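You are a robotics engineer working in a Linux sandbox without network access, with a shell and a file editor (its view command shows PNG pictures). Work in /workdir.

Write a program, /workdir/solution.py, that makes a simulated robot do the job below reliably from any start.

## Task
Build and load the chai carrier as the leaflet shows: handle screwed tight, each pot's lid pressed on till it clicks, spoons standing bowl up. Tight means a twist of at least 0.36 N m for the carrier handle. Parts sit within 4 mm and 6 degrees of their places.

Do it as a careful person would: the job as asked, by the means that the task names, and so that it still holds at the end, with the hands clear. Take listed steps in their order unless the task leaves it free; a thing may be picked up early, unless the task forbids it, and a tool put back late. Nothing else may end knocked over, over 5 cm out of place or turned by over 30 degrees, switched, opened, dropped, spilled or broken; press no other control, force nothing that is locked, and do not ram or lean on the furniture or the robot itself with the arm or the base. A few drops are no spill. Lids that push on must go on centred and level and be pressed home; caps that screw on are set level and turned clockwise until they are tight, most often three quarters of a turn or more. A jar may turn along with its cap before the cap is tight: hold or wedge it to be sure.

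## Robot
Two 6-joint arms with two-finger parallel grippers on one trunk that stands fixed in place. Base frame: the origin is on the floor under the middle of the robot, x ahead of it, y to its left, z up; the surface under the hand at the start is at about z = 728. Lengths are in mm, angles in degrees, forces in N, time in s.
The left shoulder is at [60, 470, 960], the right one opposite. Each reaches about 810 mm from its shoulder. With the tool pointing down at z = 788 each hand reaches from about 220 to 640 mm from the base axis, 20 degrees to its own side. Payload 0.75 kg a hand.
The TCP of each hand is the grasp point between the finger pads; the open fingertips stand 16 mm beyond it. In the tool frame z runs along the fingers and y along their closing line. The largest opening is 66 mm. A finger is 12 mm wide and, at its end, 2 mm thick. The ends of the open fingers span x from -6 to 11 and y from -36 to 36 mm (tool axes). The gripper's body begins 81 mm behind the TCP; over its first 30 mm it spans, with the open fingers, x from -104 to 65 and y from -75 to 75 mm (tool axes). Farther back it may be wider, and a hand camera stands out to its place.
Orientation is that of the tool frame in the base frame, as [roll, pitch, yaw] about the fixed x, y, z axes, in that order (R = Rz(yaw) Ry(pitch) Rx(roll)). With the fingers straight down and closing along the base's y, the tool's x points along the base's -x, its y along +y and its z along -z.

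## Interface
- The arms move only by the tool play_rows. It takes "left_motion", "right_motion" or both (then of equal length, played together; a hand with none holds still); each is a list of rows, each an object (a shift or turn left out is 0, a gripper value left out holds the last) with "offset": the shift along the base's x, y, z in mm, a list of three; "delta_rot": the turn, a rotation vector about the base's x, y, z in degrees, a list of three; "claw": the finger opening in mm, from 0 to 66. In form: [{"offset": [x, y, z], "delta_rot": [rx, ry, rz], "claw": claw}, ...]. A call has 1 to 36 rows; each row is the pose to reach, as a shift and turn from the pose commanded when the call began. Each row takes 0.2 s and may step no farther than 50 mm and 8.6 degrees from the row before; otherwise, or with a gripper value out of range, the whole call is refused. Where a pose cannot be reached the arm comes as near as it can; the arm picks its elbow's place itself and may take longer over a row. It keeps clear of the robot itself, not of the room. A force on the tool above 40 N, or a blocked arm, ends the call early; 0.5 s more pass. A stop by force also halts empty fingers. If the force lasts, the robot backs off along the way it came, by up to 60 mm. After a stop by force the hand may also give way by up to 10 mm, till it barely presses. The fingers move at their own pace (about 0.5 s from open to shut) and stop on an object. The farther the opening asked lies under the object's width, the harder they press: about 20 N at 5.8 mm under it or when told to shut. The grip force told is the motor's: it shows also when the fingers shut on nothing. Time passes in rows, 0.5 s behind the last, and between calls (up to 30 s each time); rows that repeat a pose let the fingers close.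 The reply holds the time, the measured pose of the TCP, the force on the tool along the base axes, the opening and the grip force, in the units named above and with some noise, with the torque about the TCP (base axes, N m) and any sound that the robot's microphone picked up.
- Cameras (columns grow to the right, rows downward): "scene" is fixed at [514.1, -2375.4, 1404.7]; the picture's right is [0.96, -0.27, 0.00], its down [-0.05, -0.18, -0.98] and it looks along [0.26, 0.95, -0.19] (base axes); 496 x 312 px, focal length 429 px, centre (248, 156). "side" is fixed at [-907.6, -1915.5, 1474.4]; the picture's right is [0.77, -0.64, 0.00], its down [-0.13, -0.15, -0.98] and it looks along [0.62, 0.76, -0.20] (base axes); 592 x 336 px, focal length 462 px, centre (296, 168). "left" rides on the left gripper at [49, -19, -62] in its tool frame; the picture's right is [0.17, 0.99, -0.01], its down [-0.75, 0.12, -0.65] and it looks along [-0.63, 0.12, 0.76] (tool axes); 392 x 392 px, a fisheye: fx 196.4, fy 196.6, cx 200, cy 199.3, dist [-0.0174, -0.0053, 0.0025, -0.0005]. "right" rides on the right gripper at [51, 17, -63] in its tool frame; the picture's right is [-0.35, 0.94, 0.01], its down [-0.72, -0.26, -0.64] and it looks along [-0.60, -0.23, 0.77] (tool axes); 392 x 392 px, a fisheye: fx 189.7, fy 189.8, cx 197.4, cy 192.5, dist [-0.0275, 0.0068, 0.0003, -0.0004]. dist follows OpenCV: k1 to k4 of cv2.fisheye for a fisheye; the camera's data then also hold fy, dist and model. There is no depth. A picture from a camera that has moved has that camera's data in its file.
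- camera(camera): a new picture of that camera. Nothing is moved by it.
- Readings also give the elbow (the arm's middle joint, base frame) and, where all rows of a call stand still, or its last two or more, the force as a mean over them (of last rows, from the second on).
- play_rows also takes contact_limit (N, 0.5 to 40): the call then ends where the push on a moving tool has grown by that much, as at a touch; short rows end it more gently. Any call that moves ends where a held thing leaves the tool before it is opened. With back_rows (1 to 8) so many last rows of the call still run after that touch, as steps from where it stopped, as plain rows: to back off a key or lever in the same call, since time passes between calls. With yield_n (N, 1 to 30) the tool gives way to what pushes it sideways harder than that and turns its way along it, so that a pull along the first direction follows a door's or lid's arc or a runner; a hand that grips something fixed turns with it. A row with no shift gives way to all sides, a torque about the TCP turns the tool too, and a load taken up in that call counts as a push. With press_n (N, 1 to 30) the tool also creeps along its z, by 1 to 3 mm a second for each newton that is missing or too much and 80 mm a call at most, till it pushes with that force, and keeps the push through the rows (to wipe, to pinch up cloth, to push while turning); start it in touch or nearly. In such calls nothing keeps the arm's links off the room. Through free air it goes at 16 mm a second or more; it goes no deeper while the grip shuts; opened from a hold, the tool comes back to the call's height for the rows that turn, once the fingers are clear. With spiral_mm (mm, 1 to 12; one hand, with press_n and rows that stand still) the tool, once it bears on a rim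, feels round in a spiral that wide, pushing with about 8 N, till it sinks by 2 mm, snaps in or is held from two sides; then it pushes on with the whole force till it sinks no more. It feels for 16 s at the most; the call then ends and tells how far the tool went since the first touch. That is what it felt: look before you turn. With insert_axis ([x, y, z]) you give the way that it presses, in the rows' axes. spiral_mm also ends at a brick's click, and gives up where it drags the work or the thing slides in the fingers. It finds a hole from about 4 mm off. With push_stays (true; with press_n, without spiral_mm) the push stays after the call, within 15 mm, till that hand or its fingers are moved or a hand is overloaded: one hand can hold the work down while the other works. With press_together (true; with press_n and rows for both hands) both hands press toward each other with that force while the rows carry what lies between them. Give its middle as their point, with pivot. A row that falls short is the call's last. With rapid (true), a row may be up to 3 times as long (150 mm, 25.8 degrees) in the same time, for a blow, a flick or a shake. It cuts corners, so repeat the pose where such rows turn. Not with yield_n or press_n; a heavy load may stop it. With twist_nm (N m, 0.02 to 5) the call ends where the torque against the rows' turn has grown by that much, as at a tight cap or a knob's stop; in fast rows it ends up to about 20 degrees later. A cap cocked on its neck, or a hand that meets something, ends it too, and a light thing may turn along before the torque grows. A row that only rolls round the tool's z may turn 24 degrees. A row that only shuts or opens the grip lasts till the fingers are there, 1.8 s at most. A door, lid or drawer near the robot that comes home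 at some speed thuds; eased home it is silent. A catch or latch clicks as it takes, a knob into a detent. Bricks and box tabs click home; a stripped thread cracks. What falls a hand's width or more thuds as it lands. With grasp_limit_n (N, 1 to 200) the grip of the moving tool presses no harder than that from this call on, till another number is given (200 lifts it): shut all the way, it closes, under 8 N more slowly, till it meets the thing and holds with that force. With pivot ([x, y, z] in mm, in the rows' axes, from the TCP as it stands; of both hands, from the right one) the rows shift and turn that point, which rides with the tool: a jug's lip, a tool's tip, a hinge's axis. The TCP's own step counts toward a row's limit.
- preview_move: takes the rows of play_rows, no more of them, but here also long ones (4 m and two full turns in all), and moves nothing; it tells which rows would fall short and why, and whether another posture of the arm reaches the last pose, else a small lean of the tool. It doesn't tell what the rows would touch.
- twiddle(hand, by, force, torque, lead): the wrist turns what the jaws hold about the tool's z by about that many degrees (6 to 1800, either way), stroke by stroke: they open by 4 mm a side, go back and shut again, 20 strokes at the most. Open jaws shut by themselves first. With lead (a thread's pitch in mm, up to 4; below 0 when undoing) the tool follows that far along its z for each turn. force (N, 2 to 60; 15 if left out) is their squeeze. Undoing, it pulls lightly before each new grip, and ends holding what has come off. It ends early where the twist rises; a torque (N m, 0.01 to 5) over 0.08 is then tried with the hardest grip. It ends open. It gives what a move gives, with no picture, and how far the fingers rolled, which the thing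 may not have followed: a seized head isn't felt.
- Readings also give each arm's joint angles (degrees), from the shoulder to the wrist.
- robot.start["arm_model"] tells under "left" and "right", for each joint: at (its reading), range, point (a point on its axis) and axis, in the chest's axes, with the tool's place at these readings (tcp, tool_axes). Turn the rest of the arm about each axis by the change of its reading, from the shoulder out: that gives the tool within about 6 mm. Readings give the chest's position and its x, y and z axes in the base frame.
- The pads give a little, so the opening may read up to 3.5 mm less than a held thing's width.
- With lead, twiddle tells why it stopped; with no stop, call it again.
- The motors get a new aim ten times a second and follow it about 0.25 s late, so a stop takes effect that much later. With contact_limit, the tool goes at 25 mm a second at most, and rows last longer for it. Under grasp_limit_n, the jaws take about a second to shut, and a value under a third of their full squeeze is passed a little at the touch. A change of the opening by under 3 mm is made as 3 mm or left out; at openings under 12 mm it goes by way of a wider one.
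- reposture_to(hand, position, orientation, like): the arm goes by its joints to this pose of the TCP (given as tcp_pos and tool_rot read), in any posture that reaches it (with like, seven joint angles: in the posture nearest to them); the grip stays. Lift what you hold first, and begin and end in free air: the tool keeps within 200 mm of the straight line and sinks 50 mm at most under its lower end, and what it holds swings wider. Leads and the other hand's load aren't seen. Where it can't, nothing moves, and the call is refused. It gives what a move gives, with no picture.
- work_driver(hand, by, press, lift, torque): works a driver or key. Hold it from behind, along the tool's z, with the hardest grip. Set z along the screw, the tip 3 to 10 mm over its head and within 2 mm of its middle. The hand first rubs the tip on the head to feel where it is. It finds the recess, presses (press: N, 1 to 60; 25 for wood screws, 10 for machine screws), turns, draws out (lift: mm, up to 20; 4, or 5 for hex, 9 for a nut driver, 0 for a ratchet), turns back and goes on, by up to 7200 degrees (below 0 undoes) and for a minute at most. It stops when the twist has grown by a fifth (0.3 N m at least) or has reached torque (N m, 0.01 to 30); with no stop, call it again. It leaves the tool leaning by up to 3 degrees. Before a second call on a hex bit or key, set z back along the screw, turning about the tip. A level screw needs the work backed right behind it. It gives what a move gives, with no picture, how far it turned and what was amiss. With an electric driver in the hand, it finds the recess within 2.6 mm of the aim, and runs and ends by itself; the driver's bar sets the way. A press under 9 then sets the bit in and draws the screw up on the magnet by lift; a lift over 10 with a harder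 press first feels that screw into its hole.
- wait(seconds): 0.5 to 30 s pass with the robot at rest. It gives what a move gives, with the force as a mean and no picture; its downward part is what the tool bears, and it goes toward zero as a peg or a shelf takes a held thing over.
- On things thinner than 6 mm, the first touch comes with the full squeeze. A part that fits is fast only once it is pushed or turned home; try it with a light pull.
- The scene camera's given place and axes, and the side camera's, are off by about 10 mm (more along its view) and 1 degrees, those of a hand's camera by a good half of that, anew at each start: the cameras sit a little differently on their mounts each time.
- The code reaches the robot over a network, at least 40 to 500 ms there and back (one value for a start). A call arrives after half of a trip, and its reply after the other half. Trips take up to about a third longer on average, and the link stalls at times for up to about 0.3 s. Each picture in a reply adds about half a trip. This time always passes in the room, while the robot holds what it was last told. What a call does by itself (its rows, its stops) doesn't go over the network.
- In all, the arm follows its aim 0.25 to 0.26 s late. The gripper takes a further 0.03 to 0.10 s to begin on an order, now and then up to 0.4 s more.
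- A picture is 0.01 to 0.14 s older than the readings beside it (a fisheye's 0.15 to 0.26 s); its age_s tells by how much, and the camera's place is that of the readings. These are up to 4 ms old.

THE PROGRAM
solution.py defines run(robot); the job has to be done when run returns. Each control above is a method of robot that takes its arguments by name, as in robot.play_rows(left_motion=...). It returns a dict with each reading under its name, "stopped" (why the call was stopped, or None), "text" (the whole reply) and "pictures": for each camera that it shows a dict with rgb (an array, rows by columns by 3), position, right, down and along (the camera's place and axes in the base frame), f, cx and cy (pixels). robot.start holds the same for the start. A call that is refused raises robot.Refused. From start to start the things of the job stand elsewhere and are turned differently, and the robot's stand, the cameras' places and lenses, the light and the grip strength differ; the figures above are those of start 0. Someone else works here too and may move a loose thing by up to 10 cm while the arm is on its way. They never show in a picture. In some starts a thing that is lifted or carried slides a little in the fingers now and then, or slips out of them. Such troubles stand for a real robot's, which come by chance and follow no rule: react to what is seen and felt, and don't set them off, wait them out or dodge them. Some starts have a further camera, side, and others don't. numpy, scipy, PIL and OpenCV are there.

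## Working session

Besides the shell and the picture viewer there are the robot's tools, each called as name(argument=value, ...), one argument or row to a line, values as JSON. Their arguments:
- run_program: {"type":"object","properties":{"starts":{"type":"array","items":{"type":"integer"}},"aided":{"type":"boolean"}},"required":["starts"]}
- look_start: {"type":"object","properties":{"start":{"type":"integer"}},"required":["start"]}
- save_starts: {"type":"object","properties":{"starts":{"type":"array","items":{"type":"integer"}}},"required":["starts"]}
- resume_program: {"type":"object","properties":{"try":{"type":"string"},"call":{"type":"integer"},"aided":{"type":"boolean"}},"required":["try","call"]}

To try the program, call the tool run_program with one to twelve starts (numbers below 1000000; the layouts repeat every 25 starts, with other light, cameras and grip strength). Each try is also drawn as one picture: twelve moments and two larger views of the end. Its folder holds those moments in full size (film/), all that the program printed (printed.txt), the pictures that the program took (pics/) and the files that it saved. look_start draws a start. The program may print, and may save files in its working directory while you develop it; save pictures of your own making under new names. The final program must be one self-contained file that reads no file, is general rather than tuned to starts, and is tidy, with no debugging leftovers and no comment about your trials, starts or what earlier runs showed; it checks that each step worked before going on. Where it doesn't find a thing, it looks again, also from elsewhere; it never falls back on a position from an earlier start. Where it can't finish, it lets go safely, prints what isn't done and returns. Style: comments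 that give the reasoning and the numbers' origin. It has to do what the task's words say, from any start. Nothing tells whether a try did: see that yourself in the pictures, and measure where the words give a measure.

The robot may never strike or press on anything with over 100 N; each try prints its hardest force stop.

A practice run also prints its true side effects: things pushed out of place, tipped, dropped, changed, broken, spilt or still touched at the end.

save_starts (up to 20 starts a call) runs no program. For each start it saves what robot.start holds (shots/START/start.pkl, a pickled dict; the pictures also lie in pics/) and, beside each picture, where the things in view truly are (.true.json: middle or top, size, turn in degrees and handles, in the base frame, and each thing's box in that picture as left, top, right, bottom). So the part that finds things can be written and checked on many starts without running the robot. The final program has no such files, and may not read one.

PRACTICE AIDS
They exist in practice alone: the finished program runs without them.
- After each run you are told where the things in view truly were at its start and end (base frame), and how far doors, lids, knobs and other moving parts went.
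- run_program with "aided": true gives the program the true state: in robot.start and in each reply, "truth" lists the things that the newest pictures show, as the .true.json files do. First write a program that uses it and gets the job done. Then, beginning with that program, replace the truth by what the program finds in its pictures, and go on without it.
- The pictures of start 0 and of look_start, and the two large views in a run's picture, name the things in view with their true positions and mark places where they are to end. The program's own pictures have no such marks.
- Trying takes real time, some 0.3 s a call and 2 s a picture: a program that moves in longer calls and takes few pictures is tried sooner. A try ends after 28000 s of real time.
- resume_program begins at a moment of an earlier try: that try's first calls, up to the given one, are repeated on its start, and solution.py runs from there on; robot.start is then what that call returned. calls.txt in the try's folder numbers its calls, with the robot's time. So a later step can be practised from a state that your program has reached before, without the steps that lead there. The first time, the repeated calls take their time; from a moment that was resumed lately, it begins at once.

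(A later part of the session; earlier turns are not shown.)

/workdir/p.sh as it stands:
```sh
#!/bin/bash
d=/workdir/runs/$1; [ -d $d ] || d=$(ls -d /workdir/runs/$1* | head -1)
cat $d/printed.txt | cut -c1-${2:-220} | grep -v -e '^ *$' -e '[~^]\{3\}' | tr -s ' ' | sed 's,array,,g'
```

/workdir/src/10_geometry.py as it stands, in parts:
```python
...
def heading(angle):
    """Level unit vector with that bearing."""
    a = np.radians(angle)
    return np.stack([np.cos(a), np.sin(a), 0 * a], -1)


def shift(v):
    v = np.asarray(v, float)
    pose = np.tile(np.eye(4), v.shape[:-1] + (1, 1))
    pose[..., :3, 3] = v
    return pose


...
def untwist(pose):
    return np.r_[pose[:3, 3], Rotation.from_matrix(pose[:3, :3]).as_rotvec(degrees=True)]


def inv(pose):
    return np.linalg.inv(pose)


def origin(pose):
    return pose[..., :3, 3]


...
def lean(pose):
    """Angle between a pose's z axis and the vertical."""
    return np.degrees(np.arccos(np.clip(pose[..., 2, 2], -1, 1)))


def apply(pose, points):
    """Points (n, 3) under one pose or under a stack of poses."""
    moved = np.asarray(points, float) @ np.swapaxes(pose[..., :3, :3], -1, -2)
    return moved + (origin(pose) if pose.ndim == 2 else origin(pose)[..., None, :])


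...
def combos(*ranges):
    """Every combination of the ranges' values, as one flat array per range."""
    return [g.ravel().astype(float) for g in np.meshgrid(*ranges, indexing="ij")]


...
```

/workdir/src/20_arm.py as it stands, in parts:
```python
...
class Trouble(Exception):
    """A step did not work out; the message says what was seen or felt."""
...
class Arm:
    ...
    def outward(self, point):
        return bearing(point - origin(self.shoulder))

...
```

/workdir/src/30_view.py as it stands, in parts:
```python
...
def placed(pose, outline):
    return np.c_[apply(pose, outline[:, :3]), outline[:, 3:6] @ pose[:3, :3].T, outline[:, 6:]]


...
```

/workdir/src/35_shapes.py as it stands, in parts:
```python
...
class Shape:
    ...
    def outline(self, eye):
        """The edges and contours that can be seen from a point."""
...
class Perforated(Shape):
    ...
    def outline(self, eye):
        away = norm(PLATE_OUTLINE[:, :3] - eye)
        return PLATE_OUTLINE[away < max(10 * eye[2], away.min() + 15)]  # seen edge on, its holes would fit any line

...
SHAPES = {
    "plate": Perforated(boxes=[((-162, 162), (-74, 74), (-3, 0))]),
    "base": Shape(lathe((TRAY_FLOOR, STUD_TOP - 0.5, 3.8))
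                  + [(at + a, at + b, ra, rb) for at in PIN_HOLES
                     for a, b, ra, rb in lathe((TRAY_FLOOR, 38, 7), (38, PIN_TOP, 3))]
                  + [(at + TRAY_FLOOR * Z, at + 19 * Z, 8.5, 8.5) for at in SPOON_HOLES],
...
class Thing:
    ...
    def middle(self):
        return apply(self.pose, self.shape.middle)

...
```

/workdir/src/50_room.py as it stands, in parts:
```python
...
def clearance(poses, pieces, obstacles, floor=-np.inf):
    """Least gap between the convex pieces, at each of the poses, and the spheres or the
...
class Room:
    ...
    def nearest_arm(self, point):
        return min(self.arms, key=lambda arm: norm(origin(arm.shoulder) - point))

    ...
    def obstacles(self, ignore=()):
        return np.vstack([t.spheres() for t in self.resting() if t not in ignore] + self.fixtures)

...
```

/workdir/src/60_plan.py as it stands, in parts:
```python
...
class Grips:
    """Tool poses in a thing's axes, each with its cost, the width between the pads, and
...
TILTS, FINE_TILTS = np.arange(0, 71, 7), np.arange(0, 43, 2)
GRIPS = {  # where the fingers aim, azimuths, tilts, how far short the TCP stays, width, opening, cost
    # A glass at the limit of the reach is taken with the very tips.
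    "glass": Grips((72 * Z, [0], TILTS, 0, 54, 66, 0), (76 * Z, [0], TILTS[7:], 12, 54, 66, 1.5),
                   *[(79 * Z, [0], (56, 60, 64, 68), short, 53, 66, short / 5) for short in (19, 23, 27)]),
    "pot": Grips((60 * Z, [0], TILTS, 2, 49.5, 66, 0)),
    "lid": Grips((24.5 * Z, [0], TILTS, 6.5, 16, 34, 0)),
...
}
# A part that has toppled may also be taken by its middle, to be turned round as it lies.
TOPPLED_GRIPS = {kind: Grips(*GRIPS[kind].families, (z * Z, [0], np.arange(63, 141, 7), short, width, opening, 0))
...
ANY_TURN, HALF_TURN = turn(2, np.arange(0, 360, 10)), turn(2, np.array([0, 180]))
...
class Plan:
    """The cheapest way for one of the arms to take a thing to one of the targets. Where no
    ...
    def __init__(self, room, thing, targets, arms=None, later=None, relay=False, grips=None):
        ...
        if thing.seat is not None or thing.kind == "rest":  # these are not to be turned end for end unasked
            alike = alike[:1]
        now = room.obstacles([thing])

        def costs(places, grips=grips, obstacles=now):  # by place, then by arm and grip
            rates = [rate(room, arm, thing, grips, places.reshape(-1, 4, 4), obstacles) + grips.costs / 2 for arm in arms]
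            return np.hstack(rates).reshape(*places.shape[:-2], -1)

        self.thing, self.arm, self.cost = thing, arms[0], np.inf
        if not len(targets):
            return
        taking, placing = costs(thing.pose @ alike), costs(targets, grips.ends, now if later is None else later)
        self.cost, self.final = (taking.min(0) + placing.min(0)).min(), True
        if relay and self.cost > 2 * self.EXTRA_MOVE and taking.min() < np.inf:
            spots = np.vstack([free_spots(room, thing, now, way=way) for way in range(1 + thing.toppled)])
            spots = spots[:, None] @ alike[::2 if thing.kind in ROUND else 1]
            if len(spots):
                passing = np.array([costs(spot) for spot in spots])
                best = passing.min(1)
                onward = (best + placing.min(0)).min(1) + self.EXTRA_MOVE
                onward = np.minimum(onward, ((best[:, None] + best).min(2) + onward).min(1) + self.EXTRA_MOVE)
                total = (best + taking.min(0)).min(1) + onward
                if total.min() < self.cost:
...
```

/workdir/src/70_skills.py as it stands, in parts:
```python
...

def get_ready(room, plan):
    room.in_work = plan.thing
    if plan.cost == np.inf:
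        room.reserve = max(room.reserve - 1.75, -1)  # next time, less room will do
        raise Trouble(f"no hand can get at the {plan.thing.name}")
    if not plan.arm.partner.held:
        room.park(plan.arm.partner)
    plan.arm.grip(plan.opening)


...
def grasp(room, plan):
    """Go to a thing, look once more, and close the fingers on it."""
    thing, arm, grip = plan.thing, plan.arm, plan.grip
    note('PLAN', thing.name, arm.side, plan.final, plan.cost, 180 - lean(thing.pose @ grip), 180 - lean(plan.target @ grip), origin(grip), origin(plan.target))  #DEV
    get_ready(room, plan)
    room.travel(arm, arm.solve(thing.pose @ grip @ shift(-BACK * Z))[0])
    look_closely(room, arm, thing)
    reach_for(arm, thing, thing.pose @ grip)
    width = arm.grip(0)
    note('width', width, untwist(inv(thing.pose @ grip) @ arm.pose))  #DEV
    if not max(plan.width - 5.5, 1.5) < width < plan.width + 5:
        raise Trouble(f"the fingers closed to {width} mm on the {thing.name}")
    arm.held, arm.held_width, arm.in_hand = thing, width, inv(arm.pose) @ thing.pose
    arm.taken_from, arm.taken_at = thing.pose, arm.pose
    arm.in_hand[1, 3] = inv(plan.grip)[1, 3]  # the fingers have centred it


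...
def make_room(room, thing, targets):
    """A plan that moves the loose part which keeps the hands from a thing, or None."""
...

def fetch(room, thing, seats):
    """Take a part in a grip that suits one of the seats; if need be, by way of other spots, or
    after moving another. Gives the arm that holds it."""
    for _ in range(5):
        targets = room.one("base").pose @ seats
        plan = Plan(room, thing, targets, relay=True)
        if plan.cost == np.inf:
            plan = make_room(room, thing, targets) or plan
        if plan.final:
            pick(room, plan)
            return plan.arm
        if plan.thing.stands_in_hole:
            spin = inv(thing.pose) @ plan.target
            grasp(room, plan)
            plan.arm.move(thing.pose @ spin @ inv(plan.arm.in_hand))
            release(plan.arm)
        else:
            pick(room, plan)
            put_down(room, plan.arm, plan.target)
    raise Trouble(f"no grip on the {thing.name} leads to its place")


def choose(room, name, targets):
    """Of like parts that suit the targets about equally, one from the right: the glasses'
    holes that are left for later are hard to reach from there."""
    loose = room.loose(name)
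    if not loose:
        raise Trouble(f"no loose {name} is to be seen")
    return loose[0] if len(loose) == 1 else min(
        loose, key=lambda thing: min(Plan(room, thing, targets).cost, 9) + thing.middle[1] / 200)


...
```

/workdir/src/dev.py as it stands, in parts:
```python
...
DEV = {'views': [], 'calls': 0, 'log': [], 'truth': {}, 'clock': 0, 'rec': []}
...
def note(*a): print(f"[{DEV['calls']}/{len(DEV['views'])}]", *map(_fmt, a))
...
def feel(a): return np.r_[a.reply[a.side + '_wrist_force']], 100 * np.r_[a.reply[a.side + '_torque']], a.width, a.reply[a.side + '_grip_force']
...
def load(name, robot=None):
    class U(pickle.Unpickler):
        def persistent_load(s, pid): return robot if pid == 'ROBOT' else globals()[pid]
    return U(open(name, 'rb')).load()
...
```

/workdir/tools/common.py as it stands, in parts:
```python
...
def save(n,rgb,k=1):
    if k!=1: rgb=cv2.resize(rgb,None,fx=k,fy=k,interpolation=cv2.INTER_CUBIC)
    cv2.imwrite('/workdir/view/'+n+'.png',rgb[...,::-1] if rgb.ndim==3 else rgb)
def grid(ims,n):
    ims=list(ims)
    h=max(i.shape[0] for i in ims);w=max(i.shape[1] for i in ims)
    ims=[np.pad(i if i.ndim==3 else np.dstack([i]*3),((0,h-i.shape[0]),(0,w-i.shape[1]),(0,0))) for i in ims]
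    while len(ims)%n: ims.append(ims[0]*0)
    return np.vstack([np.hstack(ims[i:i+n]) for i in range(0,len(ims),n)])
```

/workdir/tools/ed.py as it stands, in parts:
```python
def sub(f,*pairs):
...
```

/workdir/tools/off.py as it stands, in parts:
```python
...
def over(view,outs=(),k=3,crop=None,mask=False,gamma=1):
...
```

```bash
cd /workdir && cat > tools/e.py <<'E'
from ed import *
sub('60_plan.py','''    # A glass at the limit of the reach is taken with the very tips.
    "glass": Grips((72 * Z, [0], TILTS, 0, 54, 66, 0), (76 * Z, [0], TILTS[7:], 12, 54, 66, 1.5),
                   *[(79 * Z, [0], (56, 60, 64, 68), short, 53, 66, short / 5) for short in (19, 23, 27)]),
''','''    "glass": Grips((72 * Z, [0], TILTS, 0, 54, 66, 0), (76 * Z, [0, 5], TILTS[7:], 10, 54, 66, 1.5)),
''',
'''# A part that has toppled may also''','''# A glass at the limit of the reach is taken with as much of the tips as gets past its middle.
TIP_GRIPS = Grips(*[(78 * Z, np.arange(0, 10, 2), np.arange(50, 75, 4), short, 54, 66, short) for short in range(10, 26, 2)])
# A part that has toppled may also''',
'''        self.thing, self.arm, self.cost = thing, arms[0], np.inf
        if not len(targets):
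            return
        taking, placing = costs(thing.pose @ alike), costs(targets, grips.ends, now if later is None else later)
        self.cost, self.final = (taking.min(0) + placing.min(0)).min(), True
        if relay and self.cost > 2 * self.EXTRA_MOVE and taking.min() < np.inf:
''','''        taking = costs(thing.pose @ alike)
        self.thing, self.arm, self.cost, self.final = thing, arms[0], np.inf, True
        self.can_take, self.by_tips = taking.min() < np.inf, grips is TIP_GRIPS
        if not (self.can_take and len(targets)):
            return
        placing = costs(targets, grips.ends, now if later is None else later)
        self.cost = (taking.min(0) + placing.min(0)).min()
        if relay and self.cost > 2 * self.EXTRA_MOVE:
''')
sub('70_skills.py','''    thing, arm, grip = plan.thing, plan.arm, plan.grip
    note('PLAN', thing.name, arm.side, plan.final, plan.cost, 180 - lean(thing.pose @ grip), 180 - lean(plan.target @ grip), origin(grip), origin(plan.target))  #DEV
    get_ready(room, plan)
''','''    get_ready(room, plan)
    thing, arm, grip = plan.thing, plan.arm, plan.grip
    note('PLAN', thing.name, arm.side, plan.final, plan.cost, 180 - lean(thing.pose @ grip), 180 - lean(plan.target @ grip), origin(grip), origin(plan.target))  #DEV
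''',
'''    width = arm.grip(0)
    note('width',''','''    # Tips that snap shut just short of a glass's middle shoot it away; so they feel for its 56 mm first.
    if plan.by_tips and arm.grip(49, grasp_limit_n=6) < 52:
        raise Trouble("the fingers' tips slide off the glass")
    note('gentle', *feel(arm))  #DEV
    width = arm.grip(0, grasp_limit_n=12 if plan.by_tips else 200)
    note('width',''',
'''def fetch(room, thing, seats):''','''def draw_near(room, glass):
    """A plan that brings a glass in from the limit of the reach, just far enough for a proper grip."""
    arm = room.nearest_arm(glass.middle)
    way, far = combos(range(-45, 46, 15), (40, 60, 90, 130))
    spots = shift(-far[:, None] * heading(arm.outward(glass.middle) + way)) @ glass.pose
    spots = spots[clearance(spots, glass.shape.pieces, room.obstacles([glass])) > 10][:4]
    plan = Plan(room, glass, (spots[:, None] @ ANY_TURN).reshape(-1, 4, 4), [arm], grips=TIP_GRIPS)
    plan.final = False
    return plan


def fetch(room, thing, seats):''',
'''            plan = make_room(room, thing, targets) or plan
''','''            plan = make_room(room, thing, targets) or plan
        if not plan.can_take and thing.kind == "glass" and not thing.toppled:
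            plan = draw_near(room, thing)
''',
'''    holes that are left for later are hard to reach from there."""
    loose = room.loose(name)
    if not loose:
        raise Trouble(f"no loose {name} is to be seen")
    return loose[0] if len(loose) == 1 else min(
        loose, key=lambda thing: min(Plan(room, thing, targets).cost, 9) + thing.middle[1] / 200)
''','''    holes that are left for later are hard to reach from there. What cannot be got at waits
    till its neighbours are gone."""
    loose = room.loose(name)
    if not loose:
        raise Trouble(f"no loose {name} is to be seen")
    if len(loose) == 1:
        return loose[0]
    plans = [Plan(room, thing, targets) for thing in loose]
    return min(plans, key=lambda plan: (not plan.can_take, min(plan.cost, 9) + plan.thing.middle[1] / 200)).thing
''')
E
cd tools && python3 e.py; cd ..; grep -n "Plan(" src/80_job.py src/55_survey.py; grep -n -A6 "def combos" src/10_geometry.py; grep -n "grasp_limit" src/*.py
```

```text
src/80_job.py:62:    plan = Plan(room, plate, base.pose @ seats, grips=SAGGING_GRIPS if sagging else None)
src/80_job.py:163:    plan = Plan(room, room.one("rest"), spots, later=later)
src/80_job.py:176:    return Plan(room, plate, way[-1:] @ plate.seat, [arm], others, grips=WEB_GRIPS)
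src/80_job.py:219:    lift = min((Plan(room, rest, spots, [arm], later) for arm in room.arms), key=lambda plan: plan.cost + pulls[plan.arm.partner])
src/80_job.py:252:    plan = Plan(room, plate, way[-1:] @ plate.seat, later=room.obstacles(room.carrier()), grips=hands)
src/80_job.py:321:    plan = Plan(room, spoon, shift([stroke]) @ spoon.pose, later=room.obstacles([spoon]), grips=BOWL_GRIPS)
src/80_job.py:406:        plan = Plan(room, plate, plate.pose[None], holders, grips=WEB_GRIPS)
134:def combos(*ranges):
135-    """Every combination of the ranges' values, as one flat array per range."""
136-    return [g.ravel().astype(float) for g in np.meshgrid(*ranges, indexing="ij")]
137-
138-
139-def box(xs, ys, zs):
140-    return np.c_[tuple(combos(xs, ys, zs))]
src/20_arm.py:211:        self.grip(0, grasp_limit_n=200)
src/70_skills.py:104:    if plan.by_tips and arm.grip(49, grasp_limit_n=6) < 52:
src/70_skills.py:107:    width = arm.grip(0, grasp_limit_n=12 if plan.by_tips else 200)
src/80_job.py:46:            arm.move(shift(25 * Z) @ arm.pose, step=5, grasp_limit_n=squeeze if tilt < 27 else 20 if tilt < 34 else 200)
src/80_job.py:49:            arm.grip(0, grasp_limit_n=squeeze)
src/80_job.py:53:    arm.grip(0, grasp_limit_n=200)
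src/80_job.py:331:    arm.grip(0, grasp_limit_n=3)
```

```bash
cd /workdir && cat src/80_job.py
```

```text
# --------------------------------------------------------------------------------------
# The job.
# --------------------------------------------------------------------------------------
CARRIER_BODY = box((-165, 165), (-77, 77), (0, PLATE_SEAT))


def sink_plate(room, arm, target):
    """Lower the plate over the stud and then the pins; tells whether it got there. Where it
    lands on them it is stirred, aimed 5 mm deeper, which makes some 2 N. A harder push tips it
    in the fingers while the hand sinks on, so only the camera can tell how far it has got."""
    plate = arm.held
    for height in (60, 36, 36, 36):
        room.travel(arm, arm.solve(shift(height * Z) @ target @ inv(arm.in_hand))[0])
        check_hold(room, arm)
        if height < 40 and lean(plate.pose) < 3:
            break
    hand = inv(level(plate.pose, origin(plate.pose)[2])) @ arm.pose  # a slight sag is left as it is
    arm.settle(shift(32 * Z) @ target @ hand, within=0.6)
    circles = [shift(radius * heading(np.arange(0, 361, 40))) for radius in (1, 1.6, 2.2, 3)]
    turns = [turn(2, angle * np.array([0.5, 1, 0, -0.5, -1])) for angle in (0.6, 1.2, 2)]
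    for top, stirs in ((STUD_TOP, circles), (PIN_TOP, turns)):
        landed = top + 3 - PLATE_SEAT  # the plate is 3 mm thick
        goal = shift((landed - 5) * Z) @ target
        for stir in (*stirs, None):
            arm.move(shift(-1.5 * Z) @ goal @ hand, step=2.5)
            check_hold(room, arm)
            note('SINK', landed, (origin(arm.pose) - origin(target @ hand)), untwist(inv(target) @ plate.pose), rel('ring plate'))  #DEV
            if (origin(plate.pose) - origin(target))[2] < landed - 2:
                break
            if stir is None or lean(plate.pose) > 10:
                arm.move(shift(36 * Z) @ target @ hand, step=5)
                return False
            arm.follow(arm.solve(goal @ stir @ hand)[0])
    arm.move(target @ hand, step=2.5)
    return True


def lift_plate(room, plan, sagging):
    """Lift the plate till its lowest edge is clear of the rest. One that is to sag is held
    lightly meanwhile, so that it does so now, with that edge on the rest, and not on the way."""
    arm, plate, squeeze = plan.arm, plan.thing, 20
    grasp(room, plan)
    for _ in range(12):
        tilt = 180 - lean(arm.in_hand) if sagging else np.inf  # each lift adds 12 degrees at most
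        if apply(plate.pose, plate.shape.corners)[:, 2].min() < room.table + PLATE_REST + 8:
            arm.move(shift(25 * Z) @ arm.pose, step=5, grasp_limit_n=squeeze if tilt < 27 else 20 if tilt < 34 else 200)
        elif tilt < 34 and squeeze > (6 if tilt < 20 else 8):
            squeeze = max(squeeze - 4, 6)
            arm.grip(0, grasp_limit_n=squeeze)
        else:
            break
        check_hold(room, arm)
    arm.grip(0, grasp_limit_n=200)


def fit_plate(room):
    """The held plate hides the base, so the empty hand goes there first to measure it. From
    then on the other hand's camera tells by how much the base has moved."""
    base, plate = room.one("base"), room.one("plate")
    seats = shift(PLATE_SEAT * Z) @ HALF_TURN
    sagging = min(arm.strength() for arm in room.arms) < FIRM_GRIP
    plan = Plan(room, plate, base.pose @ seats, grips=SAGGING_GRIPS if sagging else None)
    arm, views = plan.arm, []
    find_carrier(room, arm.partner)
    watched = base.pose
    get_ready(room, plan)
    for rise in (85, 35):
        room.travel(arm, room.raised(arm, arm.solve(plan.target @ plan.end_grip)[0], rise)[-1])
        views.append(arm.look())
    if not locate_carrier(room, views, STUD_TOP * Z):
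        raise Trouble("the base is not where it was")
    correction = base.pose @ inv(watched)
    note('correction', sagging, untwist(inv(watched) @ base.pose))  #DEV
    lift_plate(room, plan, sagging)
    aside = arm.q
    for aim in AIMS:
        room.travel(arm, aside)
        move_carrier(room, inv(correction) @ base.pose)
        find_carrier(room, arm.partner)
        room.park(arm.partner)
        note('watched', untwist(inv(watched) @ base.pose), tsay('base'))  #DEV
        move_carrier(room, correction @ (base.pose if apart(base.pose, watched) > 1.5 else watched))
        target = best_place(room, arm, base.pose @ seats)
        if sink_plate(room, arm, shift(aim) @ target):
            break
    else:
        raise Trouble("the plate does not go over the stud and the pins")
    release(arm)
    found = refit(Thing("plate", target), [arm.look()], slack=(6, 6, 6, 4, 4, 4), reaches=(10, 8, 6, 4, 3, 2))
    plate.pose, off = found.pose, untwist(inv(target) @ found.pose)
    note('INSPECT plate', found.merit, off, rel('ring plate'))  #DEV
    if found.merit < 1 or abs(off[2]) > 4.5 or norm(off[3:5]) > 2.5:  # on one pin it would lean by 3 degrees
        raise Trouble("the plate does not lie flat on the sleeve")
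    plate.seat = inv(base.pose) @ target
    move_carrier(room, level(plate.pose @ inv(plate.seat), origin(base.pose)[2]))


def straight_way(start, goal, step):
    return np.array([between(start, goal, part) for part in np.linspace(0, 1, int(apart(start, goal) / step) + 2)])


def tow_way(room, goal):
    """Poses by which the carrier slides to about the goal, keeping as far as it can from
    what stands beside its way. Found stage by stage on a lattice."""
    line = straight_way(room.one("base").pose, goal, 8)
    side, yaw = combos(np.arange(-60, 61, 4), np.arange(-22.5, 23, 1.5))
    poses = line[:, None] @ shift(np.outer(side, X)) @ turn(2, yaw)
    others = room.obstacles(room.carrier() + room.all("rest"))
    gaps = np.array([clearance(row, [CARRIER_BODY], others) for row in poses])
    costs = np.exp(-gaps / 4) + 0.01 * ((side / 30)**2 + (yaw / 10)**2)

    def excess(arm, points, reach):
        return np.maximum(norm((points - origin(arm.shoulder))[..., :2]) - reach, 0)

    # In the end, one hand has to stand upright over the stud, and one that reaches the spoons
    # has to get round behind the handle. The reaches follow from the arm's links.
    ends, spoons = poses[-1], room.one("block").middle
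    costs[-1] = 4 * costs[-1] + 0.1 * np.min([excess(arm, origin(ends), 555) for arm in room.arms], 0) + 0.02 * np.min(
        [excess(arm, spoons, 740) + excess(arm, origin(ends @ shift([-150 * arm.sign, 58, 0])), 530) for arm in room.arms], 0)
    steps = cdist(*[np.c_[side / 4, yaw / 1.5]] * 2)
    steps = np.where(steps < 1.5, 0.004 * steps, np.inf)
    total, came = np.where((side == 0) & (yaw == 0), 0, np.inf), []
    for cost in costs[1:]:
        came.append((total + steps).argmin(1))
        total = (total + steps).min(1) + cost
    way = [total.argmin()]
    for before in came[::-1]:
        way.insert(0, before[way[0]])
    note('tow gap', gaps[np.arange(len(way)), way].min())  #DEV
    return poses[np.arange(len(way)), way]


def slide_carrier(room, arm, way, hand):
    """Take the hand along with the carrier, keeping its pose in the carrier's axes."""
    q, ok = arm.solve(way @ hand)
    if not ok.all():
        raise Trouble("the carrier's way is out of reach")
    arm.follow(q[1:])
    arm.follow([2 * q[-1] - arm.q])  # the soft arm lags under the drag: go on by as much
    note('towed', untwist(inv(arm.true_pose(q[-1])) @ arm.pose), tsay('base'), tsay('handle'))  #DEV
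    arm.follow([arm.q])
    move_carrier(room, level(arm.pose @ inv(hand), room.table))


def rest_spots(room, stations, spots=None):
    """Where the plate's rest may go, on the given spots or anywhere free, and what will be in
    the way when it is taken from there: the carrier at the stations, with its handle and with
    the glasses, or with the pots too if the glasses are in by now."""
    rest, filled = room.one("rest"), BIG_HOLES[:6 if room.loose("glass") else 8]
    load = np.vstack([SHAPES["base"].spheres, SHAPES["plate"].spheres + [0, 0, PLATE_SEAT, 0],
                      rod(40 * Z, 150 * Z, 6, 10), spheres(ring(172 * Z, 32, 16)[:, :3], 10)]
                     + [rod(hole + 30 * Z, hole + 80 * Z, 33, 15) for hole in filled])
    later = np.vstack([room.obstacles(room.carrier() + [rest])]
                      + [spheres(apply(pose, load[:, :3]), load[:, 3]) for pose in stations])
    if spots is None:
        spots = (free_spots(room, rest, later, 4)[:, None] @ HALF_TURN).reshape(-1, 4, 4)
    return spots, later


def move_rest(room, stations, spots=None, limit=None):
    """Put the rest elsewhere; with a limit, only if that can be done at a lower cost."""
    spots, later = rest_spots(room, stations, spots)
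    plan = Plan(room, room.one("rest"), spots, later=later)
    if limit is None or plan.cost < limit:
        pick(room, plan)
        put_down(room, plan.arm, plan.target)


def rests_in_way(room, way):
    return [rest for rest in room.all("rest") if clearance(way, [CARRIER_BODY], rest.spheres()).min() < 0]


def tow_plan(room, arm, way):
    plate = room.one("plate")
    others = room.obstacles(room.carrier() + rests_in_way(room, way))
    return Plan(room, plate, way[-1:] @ plate.seat, [arm], others, grips=WEB_GRIPS)


def tow(room, arm, way):
    """Pull the carrier along by its plate. Should the fingers lose it, they take it anew,
    since half way the carrier leaves no spot for the rest in the other hand."""
    base, goal = room.one("base"), way[-1]
    for _ in range(3):
        try:
            grasp(room, tow_plan(room, arm, way))
            slide_carrier(room, arm, way, inv(way[0]) @ arm.pose)
        except Trouble as trouble:
            print(f"While pulling the carrier: {trouble}.")
            room.failed.append(arm.pose)
        release(arm, 20)
        if not locate_carrier(room, [arm.look()]):
            find_carrier(room, arm)
        if apart(base.pose, goal) < 25:
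            return room.park(arm)
        way = tow_way(room, goal)
    raise Trouble("the carrier does not come along")


def bring_near(room):
    """The base stands too far off for an upright hand, so it takes the place of the rest: one
    hand holds the rest up while the other pulls the carrier by its plate."""
    base = room.one("base")
    if "rest" not in room.homes:
        room.wanted["rest"] = 1
        take_stock(room, [view for arm in room.arms for view in room.look_at(arm, room.centre)], patch(room.centre, 200))
        room.homes["rest"] = level(room.one("rest").pose, room.table)
    if len(room.arms) == 1:  # then it stands right before that arm
        return
    near, far = room.homes["rest"], room.homes["base"]
    # Nearer than x = 358, a hand would not fit between the carrier and the robot's deck. Beyond
    # 405 an upright hand is stretched; there the table goes on for 120 mm before the rest's middle.
    onward = max(np.clip(origin(near)[0], 358, 405) - origin(near)[0], -30)
    goal = between(near, far, onward / (origin(far) - origin(near))[0])
    rest, way = room.one("rest"), tow_way(room, goal)
    if apart(way[0], way[-1]) < 25:
        return
    pulls = {arm: tow_plan(room, arm, way).cost for arm in room.arms}
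    spots, later = rest_spots(room, way[-1:])
    lift = min((Plan(room, rest, spots, [arm], later) for arm in room.arms), key=lambda plan: plan.cost + pulls[plan.arm.partner])
    cost = lift.cost + pulls[lift.arm.partner]
    if cost > 7 and rests_in_way(room, way):  # one of the hands is hard put to it: is there room beside the way?
        move_rest(room, way[::-4], limit=cost - min(pulls.values()))
    if not rests_in_way(room, way):
        return tow(room, min(pulls, key=pulls.get), way)
    pick(room, lift)
    room.park(lift.arm)
    tow(room, lift.arm.partner, way)
    spots, later = rest_spots(room, [base.pose])
    put_down(room, lift.arm, best_place(room, lift.arm, np.vstack([spots, [lift.target]]), later))


def pushing_hands(plate, best):
    """Poses of the shut fingers in touch with the plate's near edge: at the best spot along
    it, or else at those where the load leaves most room."""
    hands = Grips(*[([x, -84, -11], np.arange(20, 161, 10), TILTS[1:9], 16, 0, 0, abs(x - best) / 15)
                    for x in (best, 0, -85, 85)])
    for _ in range(4):
        gaps = clearance(hands.poses, finger_pieces(0), rod([-120, -74, -2], [120, -74, -2], 0, 2))
        hands.poses = shift(np.outer(gaps, Y)) @ hands.poses
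    hands.poses = inv(plate.seat) @ shift(PLATE_SEAT * Z) @ hands.poses  # the plate may lie either way round
    return hands


def push_toward(room, home):
    """Push the carrier on by 50 mm at most, along a line through its middle. A line that passes
    beside the middle steers it, as if its friction acted 130 mm out."""
    base, plate = room.one("base"), room.one("plate")
    x, y, _, _, _, yaw = untwist(inv(base.pose) @ home)
    slant = np.clip(x / max(y, 25), -0.35, 0.35)  # more, and the fingers would slide along the edge
    way = base.pose @ shift(np.outer(np.linspace(-12, np.clip(y - 12, 25, 50), 9), [slant, 1, 0]))
    hands = pushing_hands(plate, -74 * slant + np.clip(130**2 * np.radians(yaw) / max(y, 80), -70, 70))
    plan = Plan(room, plate, way[-1:] @ plate.seat, later=room.obstacles(room.carrier()), grips=hands)
    note('PUSH', plan.arm.side, plan.cost, x, y, yaw, 180 - lean(plan.grip), bearing(axis_of(plan.grip)), origin(plan.grip))  #DEV
    if plan.cost == np.inf:
        raise Trouble("no hand can get at the carrier's edge")
    arm, hand = plan.arm, plate.seat @ plan.grip
    room.park(arm.partner)
    arm.grip(0)
    room.travel(arm, arm.solve(shift(30 * Z) @ way[0] @ hand)[0])
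    arm.settle(way[0] @ hand, within=2.5, tries=2)
    slide_carrier(room, arm, way, hand)
    arm.move(base.pose @ shift([0, -25, 25]) @ hand, step=10)
    find_carrier(room)


def clear_way(room, limit=None):
    """Take the rest out of the carrier's way home. This is tried as soon as the glasses have
    left room for it, since pots are handed from arm to arm on that ground."""
    base = room.one("base")
    way = straight_way(base.pose, room.homes["base"], 40)
    if rests_in_way(room, way):
        move_rest(room, [*(way @ shift(12 * X)), *(way @ shift(-12 * X)), base.pose @ shift(-50 * Y)], limit=limit)


def put_back(room):
    """Push the carrier home, since a grip on the handle might work it loose; then bring the
    rest home. The task allows 50 mm, of which half is left for errors."""
    base, rest, homes = room.one("base"), room.one("rest"), room.homes
    for _ in range(10):
        _, y, _, _, _, yaw = untwist(inv(base.pose) @ homes["base"])
        if y < (23 if abs(yaw) < 15 else -5):  # one that is askew may go a little beyond
            break
        clear_way(room)
        push_toward(room, homes["base"])
    if apart(base.pose, homes["base"]) > 40:
        raise Trouble("the carrier has not got back to its place")
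    if apart(rest.pose, homes["rest"]) > 30 or abs(wrap(untwist(inv(rest.pose) @ homes["rest"])[5], 180)) > 20:
        spots = homes["rest"] @ shift(box((0, -15, 15), (0, -15, 15), [0]))
        gaps = clearance(spots, rest.shape.pieces, room.obstacles([rest]))
        spots = spots[:1] if gaps[0] > 20 else spots[gaps >= min(gaps.max(), 6)]
        if room.reserve < 0:  # no hand could bring it back as it lay; its two ends are alike
            spots = np.vstack([spots, spots @ HALF_TURN[1]])
        move_rest(room, [base.pose], spots)


def bowl_offset(room, spoon):
    """How far the bowl of a spoon in the carrier stands off the upright through its hole. It is
    seen from three sides, and each camera's place is taken from the plate in its picture."""
    base, views = room.one("base"), look_round(room, spoon.middle)
    cameras = {view: inv(base.pose) @ view.pose for view in views if locate_carrier(room, [view], apply(spoon.seat, 35 * Z))}
    for view, pose in cameras.items():
        view.pose = base.pose @ pose
    foot = apply(base.pose, origin(spoon.seat))
    found = max((refit(Thing("spoon", shift(foot) @ twist(np.r_[0, 0, 0, tilt]) @ turn(2, yaw)), list(cameras),
                       room.resting(spoon), (1, 1, 0.5, 2, 2, 20), foot, (4, 3, 2, 2))
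                 for tilt in (0 * Z, *(4 * heading(np.arange(0, 360, 60)))) for yaw in range(0, 180, 45)),
                key=lambda found: found.merit)
    note('BOWL', len(views), len(cameras), found.merit, ((apply(found.pose, BOWL_MIDDLE) - foot) @ base.pose[:3, :3])[:2], rel('spoon', origin(spoon.seat)))  #DEV
    record('bowl', [(v.index, v.pose) for v in cameras], found.pose, base.pose, origin(spoon.seat))  #DEV
    if found.merit < 1:
        raise Trouble("the spoon's bowl is not seen")
    spoon.seat = inv(base.pose) @ shift(foot) @ turn(2, bearing(axis_of(found.pose, 0)))
    return (apply(found.pose, BOWL_MIDDLE) - foot) * [1, 1, 0]


def lead_bowl(room, spoon, off):
    """Lead a spoon's bowl a little past the upright, to where its tip is, in a pinch so light
    that it swivels and does not drag the carrier. Tells whether a hand could get at it."""
    base, stroke = room.one("base"), -off - 2.5 * unit(off)
    spoon.pose, room.reserve = shift(off) @ base.pose @ spoon.seat, 1
    plan = Plan(room, spoon, shift([stroke]) @ spoon.pose, later=room.obstacles([spoon]), grips=BOWL_GRIPS)
    note('PLAN', plan.arm.side, plan.cost, 180 - lean(spoon.pose @ plan.grip), plan.opening, origin(plan.grip)[2])  #DEV
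    if plan.cost == np.inf:
        return False
    get_ready(room, plan)
    arm, hand = plan.arm, inv(base.pose) @ spoon.pose @ plan.grip
    room.travel(arm, arm.solve(base.pose @ hand @ shift(-BACK * Z))[0])
    if not locate_carrier(room, [arm.look()], apply(spoon.seat, 35 * Z)):
        raise Trouble("the carrier is not where it was")
    reach_for(arm, spoon, base.pose @ hand)
    arm.grip(0, grasp_limit_n=3)
    note('pinched', arm.width, rel('spoon', origin(spoon.seat)))  #DEV
    arm.settle(shift(stroke) @ base.pose @ hand, within=1, tries=3)
    note('moved', origin(arm.pose) - origin(base.pose @ hand) - stroke, rel('spoon', origin(spoon.seat)))  #DEV
    release(arm, plan.opening - arm.width)
    return True


def right_spoons(room):
    """A spoon leans by up to 6 degrees where its tip has gone to the other side of the socket.
    With its bowl over 5.5 mm aside, its middle may be beyond the task's 4 mm."""
    for spoon in [spoon for _, spot in SPOONS for spoon in seated_at(room, "spoon", spot)]:
        off, tries = bowl_offset(room, spoon), 0
        while norm(off) > 5.5 and tries < 6 and lead_bowl(room, spoon, off):
            off, tries = bowl_offset(room, spoon), tries + 1
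        if norm(off) > 5.5:
            print(f"A spoon leans in its hole, with its bowl {norm(off):.0f} mm aside.")


# The task asks for 0.36 N m. The wrist's own friction reads as 0.1 more, and a margin is added.
TIGHT = 0.62
PITCH = 1.25  # an M8 thread


def turn_bar(arm, push):
    """One stroke clockwise, a call at a time since a thread comes tight within a few degrees.
    Gives the twist at its end."""
    arm.follow([arm.q], effort=pushing(arm, -push * Z))
    twist_felt = 0.0
    while twist_felt < TIGHT and arm.q[5] < 156:
        arm.play([arm.command @ turn(2, min(16 if twist_felt < 0.2 else 2.5, 160 - arm.q[5]))])
        twist_felt = arm.reply[arm.side + "_torque"][2]
        if twist_felt > .17: note('twist', arm.q[5], *feel(arm), tsay('handle'), tsay('base'))  #DEV
    arm.follow([arm.q - 0.5 * np.eye(6)[5]])
    return twist_felt


def on_bar(arm, handle):
    """The upright grip on the handle's bar that leaves the wrist most room to turn it."""
    grips = [frame(apply(handle.pose, (BAR_HEIGHT + 3) * Z), -Z, way * axis_of(handle.pose, 0)) for way in (1, -1)]
    q, ok = arm.solve(np.array(grips))
    return grips[np.where(ok & (q[:, 5] > -160), q[:, 5], np.inf).argmin()]


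def stand_handle(room, handle, height, along):
    """Note how high the handle stands on the stud, and which way its bar points."""
    base = room.one("base")
    handle.seat = shift(height * Z) @ turn(2, bearing(along) - bearing(axis_of(base.pose, 0)))
    handle.pose = base.pose @ handle.seat


def find_bar(room, arm, handle):
    """Look how the handle stands on the stud; it may have turned any way."""
    views, height = [arm.look()], origin(handle.seat)[2]
    found = max((refit(Thing("handle", handle.pose @ turn(2, yaw)), views, slack=(5, 5, 3, 1, 1, 12))
                 for yaw in range(0, 180, 9)), key=lambda found: found.merit)
    note('bar', found.merit, apply(inv(room.one("base").pose), origin(found.pose)), bearing(axis_of(found.pose, 0)), tsay('handle'))  #DEV
    record('seen', views[0].index, 'handle', found.pose)  #DEV
    if found.merit < 1:
        if height > PLATE_SEAT:  # it has not been turned yet, so it may have toppled
            handle.seat, room.in_work = None, handle
        raise Trouble("the handle is not seen on the stud")
    stand_handle(room, handle, height, axis_of(found.pose, 0))
    handle.pose = found.pose


def screw_on_handle(room):
    """One hand holds the carrier by its plate while the other turns the bar from above. A hand
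    that works alone presses the carrier onto the table instead: 8 N hold it against some 1 N m."""
    insert(room, "handle", THREAD_START * Z)
    handle, plate = room.one("handle"), room.one("plate")
    arm = room.nearest_arm(handle.middle)
    holders = [other for other in room.arms if other is not arm]
    if holders:
        room.fixtures.append(rod(apply(handle.pose, 270 * Z), apply(handle.pose, 370 * Z), 130, 30))  # the turning hand
        plan = Plan(room, plate, plate.pose[None], holders, grips=WEB_GRIPS)
        room.fixtures.pop()
        grasp(room, plan)
    arm.grip(44)
    room.travel(arm, arm.solve(shift(BACK * Z) @ on_bar(arm, handle))[0])
    find_bar(room, arm, handle)
    goal = on_bar(arm, handle)
    room.travel(arm, arm.solve(shift(BACK * Z) @ goal)[0])
    for _ in range(14):  # half a turn each; the thread is about four turns long
        arm.move(goal, step=10)
        arm.settle(goal, within=1.2, tries=2)
        if not 13 < arm.grip(0) < 23:
            raise Trouble("the fingers missed the handle's bar")
        begin = arm.q[5]
        tight = turn_bar(arm, 3 if holders else 8) >= TIGHT
        note('stroke', arm.q[5], origin(arm.pose) - origin(goal), *feel(arm), tsay('handle'), tsay('base'))  #DEV
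        goal = goal @ turn(2, arm.q[5] - begin) @ shift((arm.q[5] - begin) / 360 * PITCH * Z)
        stand_handle(room, handle, PLATE_SEAT, axis_of(goal, 0))
        arm.grip(44)
        arm.move(shift(32 * Z) @ goal, step=12)
        if tight:
            break
        back = arm.q - 180 * np.eye(6)[5]
        if all(arm.follow(np.linspace(arm.q, back, 24)) for _ in range(2)):
            raise Trouble("the hand is stopped as it turns back for the next stroke")
        goal = goal @ turn(2, 180)
    if holders:
        release(holders[0], 20)
        move_carrier(room, plate.pose @ inv(plate.seat))
    else:
        find_carrier(room)
    if not tight:
        raise Trouble("the handle turns but does not come tight")


# The leaflet's steps. Far holes are filled before near ones, which would be in the hand's way.
POTS = (("white", 40), ("green", -40))
SPOONS = list(zip(("far", "near"), SPOON_HOLES + SPOON_SEAT * Z))
STEPS = [
    ("the sleeve on the stud", insert, "sleeve", TRAY_FLOOR * Z),
    ("the ring plate on the base", fit_plate),
    ("the carrier within reach", bring_near),
    ("the handle screwed on tight", screw_on_handle),
    *[(f"glass {i + 1} in its hole", insert, "glass", spot)
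      for i, spot in enumerate(box((50, -50, -128), (40, -40), [TRAY_FLOOR]))],
    ("the plate's rest out of the way", clear_way, np.inf),
    *[(f"the {colour} pot in its hole", insert, colour + " pot", [128, y, TRAY_FLOOR]) for colour, y in POTS],
    *[(f"the {colour} lid pressed on", insert, colour + " lid", [128, y, 66]) for colour, y in POTS],
    *[(f"the {which} spoon in its hole", insert, "spoon", spot) for which, spot in SPOONS],
]
# These are done even where the work had to be broken off.
LAST_STEPS = [
    ("the carrier and the plate's rest back in their places", put_back),
    ("the spoons' lean checked", right_spoons),
]
```

```bash
cd /workdir && ./p.sh 074_start247 170 | sed -n '/CHECKPOINT 16 /,$p' | head -22; cat > tools/x.py <<'E'
from off import *
D=load('/tmp/spoons0.pkl')+load('/tmp/spoons1.pkl')
ims=[]
for d in D:
    if (d[0],d[1].index) in [('074_start247',133),('074_start247',134),('067_start230',127),('067_start230',128),('067_start230',129),('067_start230',130)]:
        v=d[1];v.rgb=cv2.imdecode(v.rgb,-1);v.clear=cv2.imdecode(v.clear,-1)
        print(d[0],v.index,untwist(inv(v.tool)@d[2]),180-lean(v.tool))
        o=[placed(p,SHAPES['spoon'].outline(apply(inv(p),v.eye)))[::3] for p in d[2:4]]
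        ims.append(over(v,o,k=2,crop=(apply(d[2],70*Z),125)))
save('a',grid(ims,3))
E
cd tools && python3 x.py
```

```text
[772/132] CHECKPOINT 16 clock 1573.8
[772/132] PLAN spoon right True 1.05 16.59 15.0 [-0.2 0. 87.3] [356.3 -91. 731.9]
[776/133] seen spoon 1.43 [ 0.2 0.5 -0. -0.5 0.1 -4.5]
[780/133] at [-0.4 1.1 -0.2 0.1 -0.2 0.2]
[781/133] width 4.4 [-0.8 0.9 0.4 -0.2 -0.1 0.1]
[783/134] hold spoon 0.67 67 [ 3.6 0.1 -0.3 0.9 -21.3 2.3] 3.4
Trouble with the near spoon in its hole: the spoon cannot be placed as it is held.
[783/134] TROUBLE Trouble at insert>hover>best_place
[785/135] hold spoon 0.49 66 [-3.3 -0.6 1.2 -0.4 19.1 1.9] 3.4
[790/135] over [3.1 0.7 9.5]
[791/135] enter None [ 0.8 3.2 -5.3] [ 5.9 2.5 15.6]
[793/135] put [-5.6 0.6 -7.4]
[794/135] !!MOVED stirring spoon [308.0, -398.0, 795.0] [200.0, -397.0, 145.0] 27 hands [1194, 668]
[794/135] robot says {'heard': 'thud'}
[795/135] !!MOVED stirring spoon [200.0, -397.0, 145.0] [279.0, -296.0, -2.0] 90 hands [1237, 860]
[796/136] seen spoon 0.24 [ 0.1 -0. 0. 0.1 0.1 -0.2]
[796/136] CLEARING Trouble('the spoon is not where it should be') set_aside>put_down>look_closely
While clearing the right hand: the spoon is not where it should be.
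[801/137] carrier 0.72 284 [ 1.2 -0.6 0.8 0.1 -0.1 0.2]
[807/140] spoon [-22. 0. 6.] 0.36 0.22
[807/140] spoon [22. 0. 6.] 0.38 0.22
[807/140] spoon [-115.1 -85.6 7. ] 0.63 0.4
067_start230 127 [  12.4     0.     86.49   -0.11 -172.52   -0.25] 7.835811510453254
067_start230 128 [  24.34   -4.23   83.99  -15.67 -162.71   -2.75] 16.289472802111703
067_start230 129 [  18.5    -5.81   85.27  -25.07 -165.46   -4.5 ] 12.743092969623575
067_start230 130 [  21.22   -7.22   97.43  -26.69 -165.17   -4.73] 12.594292080530465
074_start247 133 [  23.33    0.     83.95   -0.14 -164.93   -0.26] 16.739085221514244
074_start247 134 [ -5.17  -0.94  86.39  -3.46 173.7    1.15] 4.561000830089881
```

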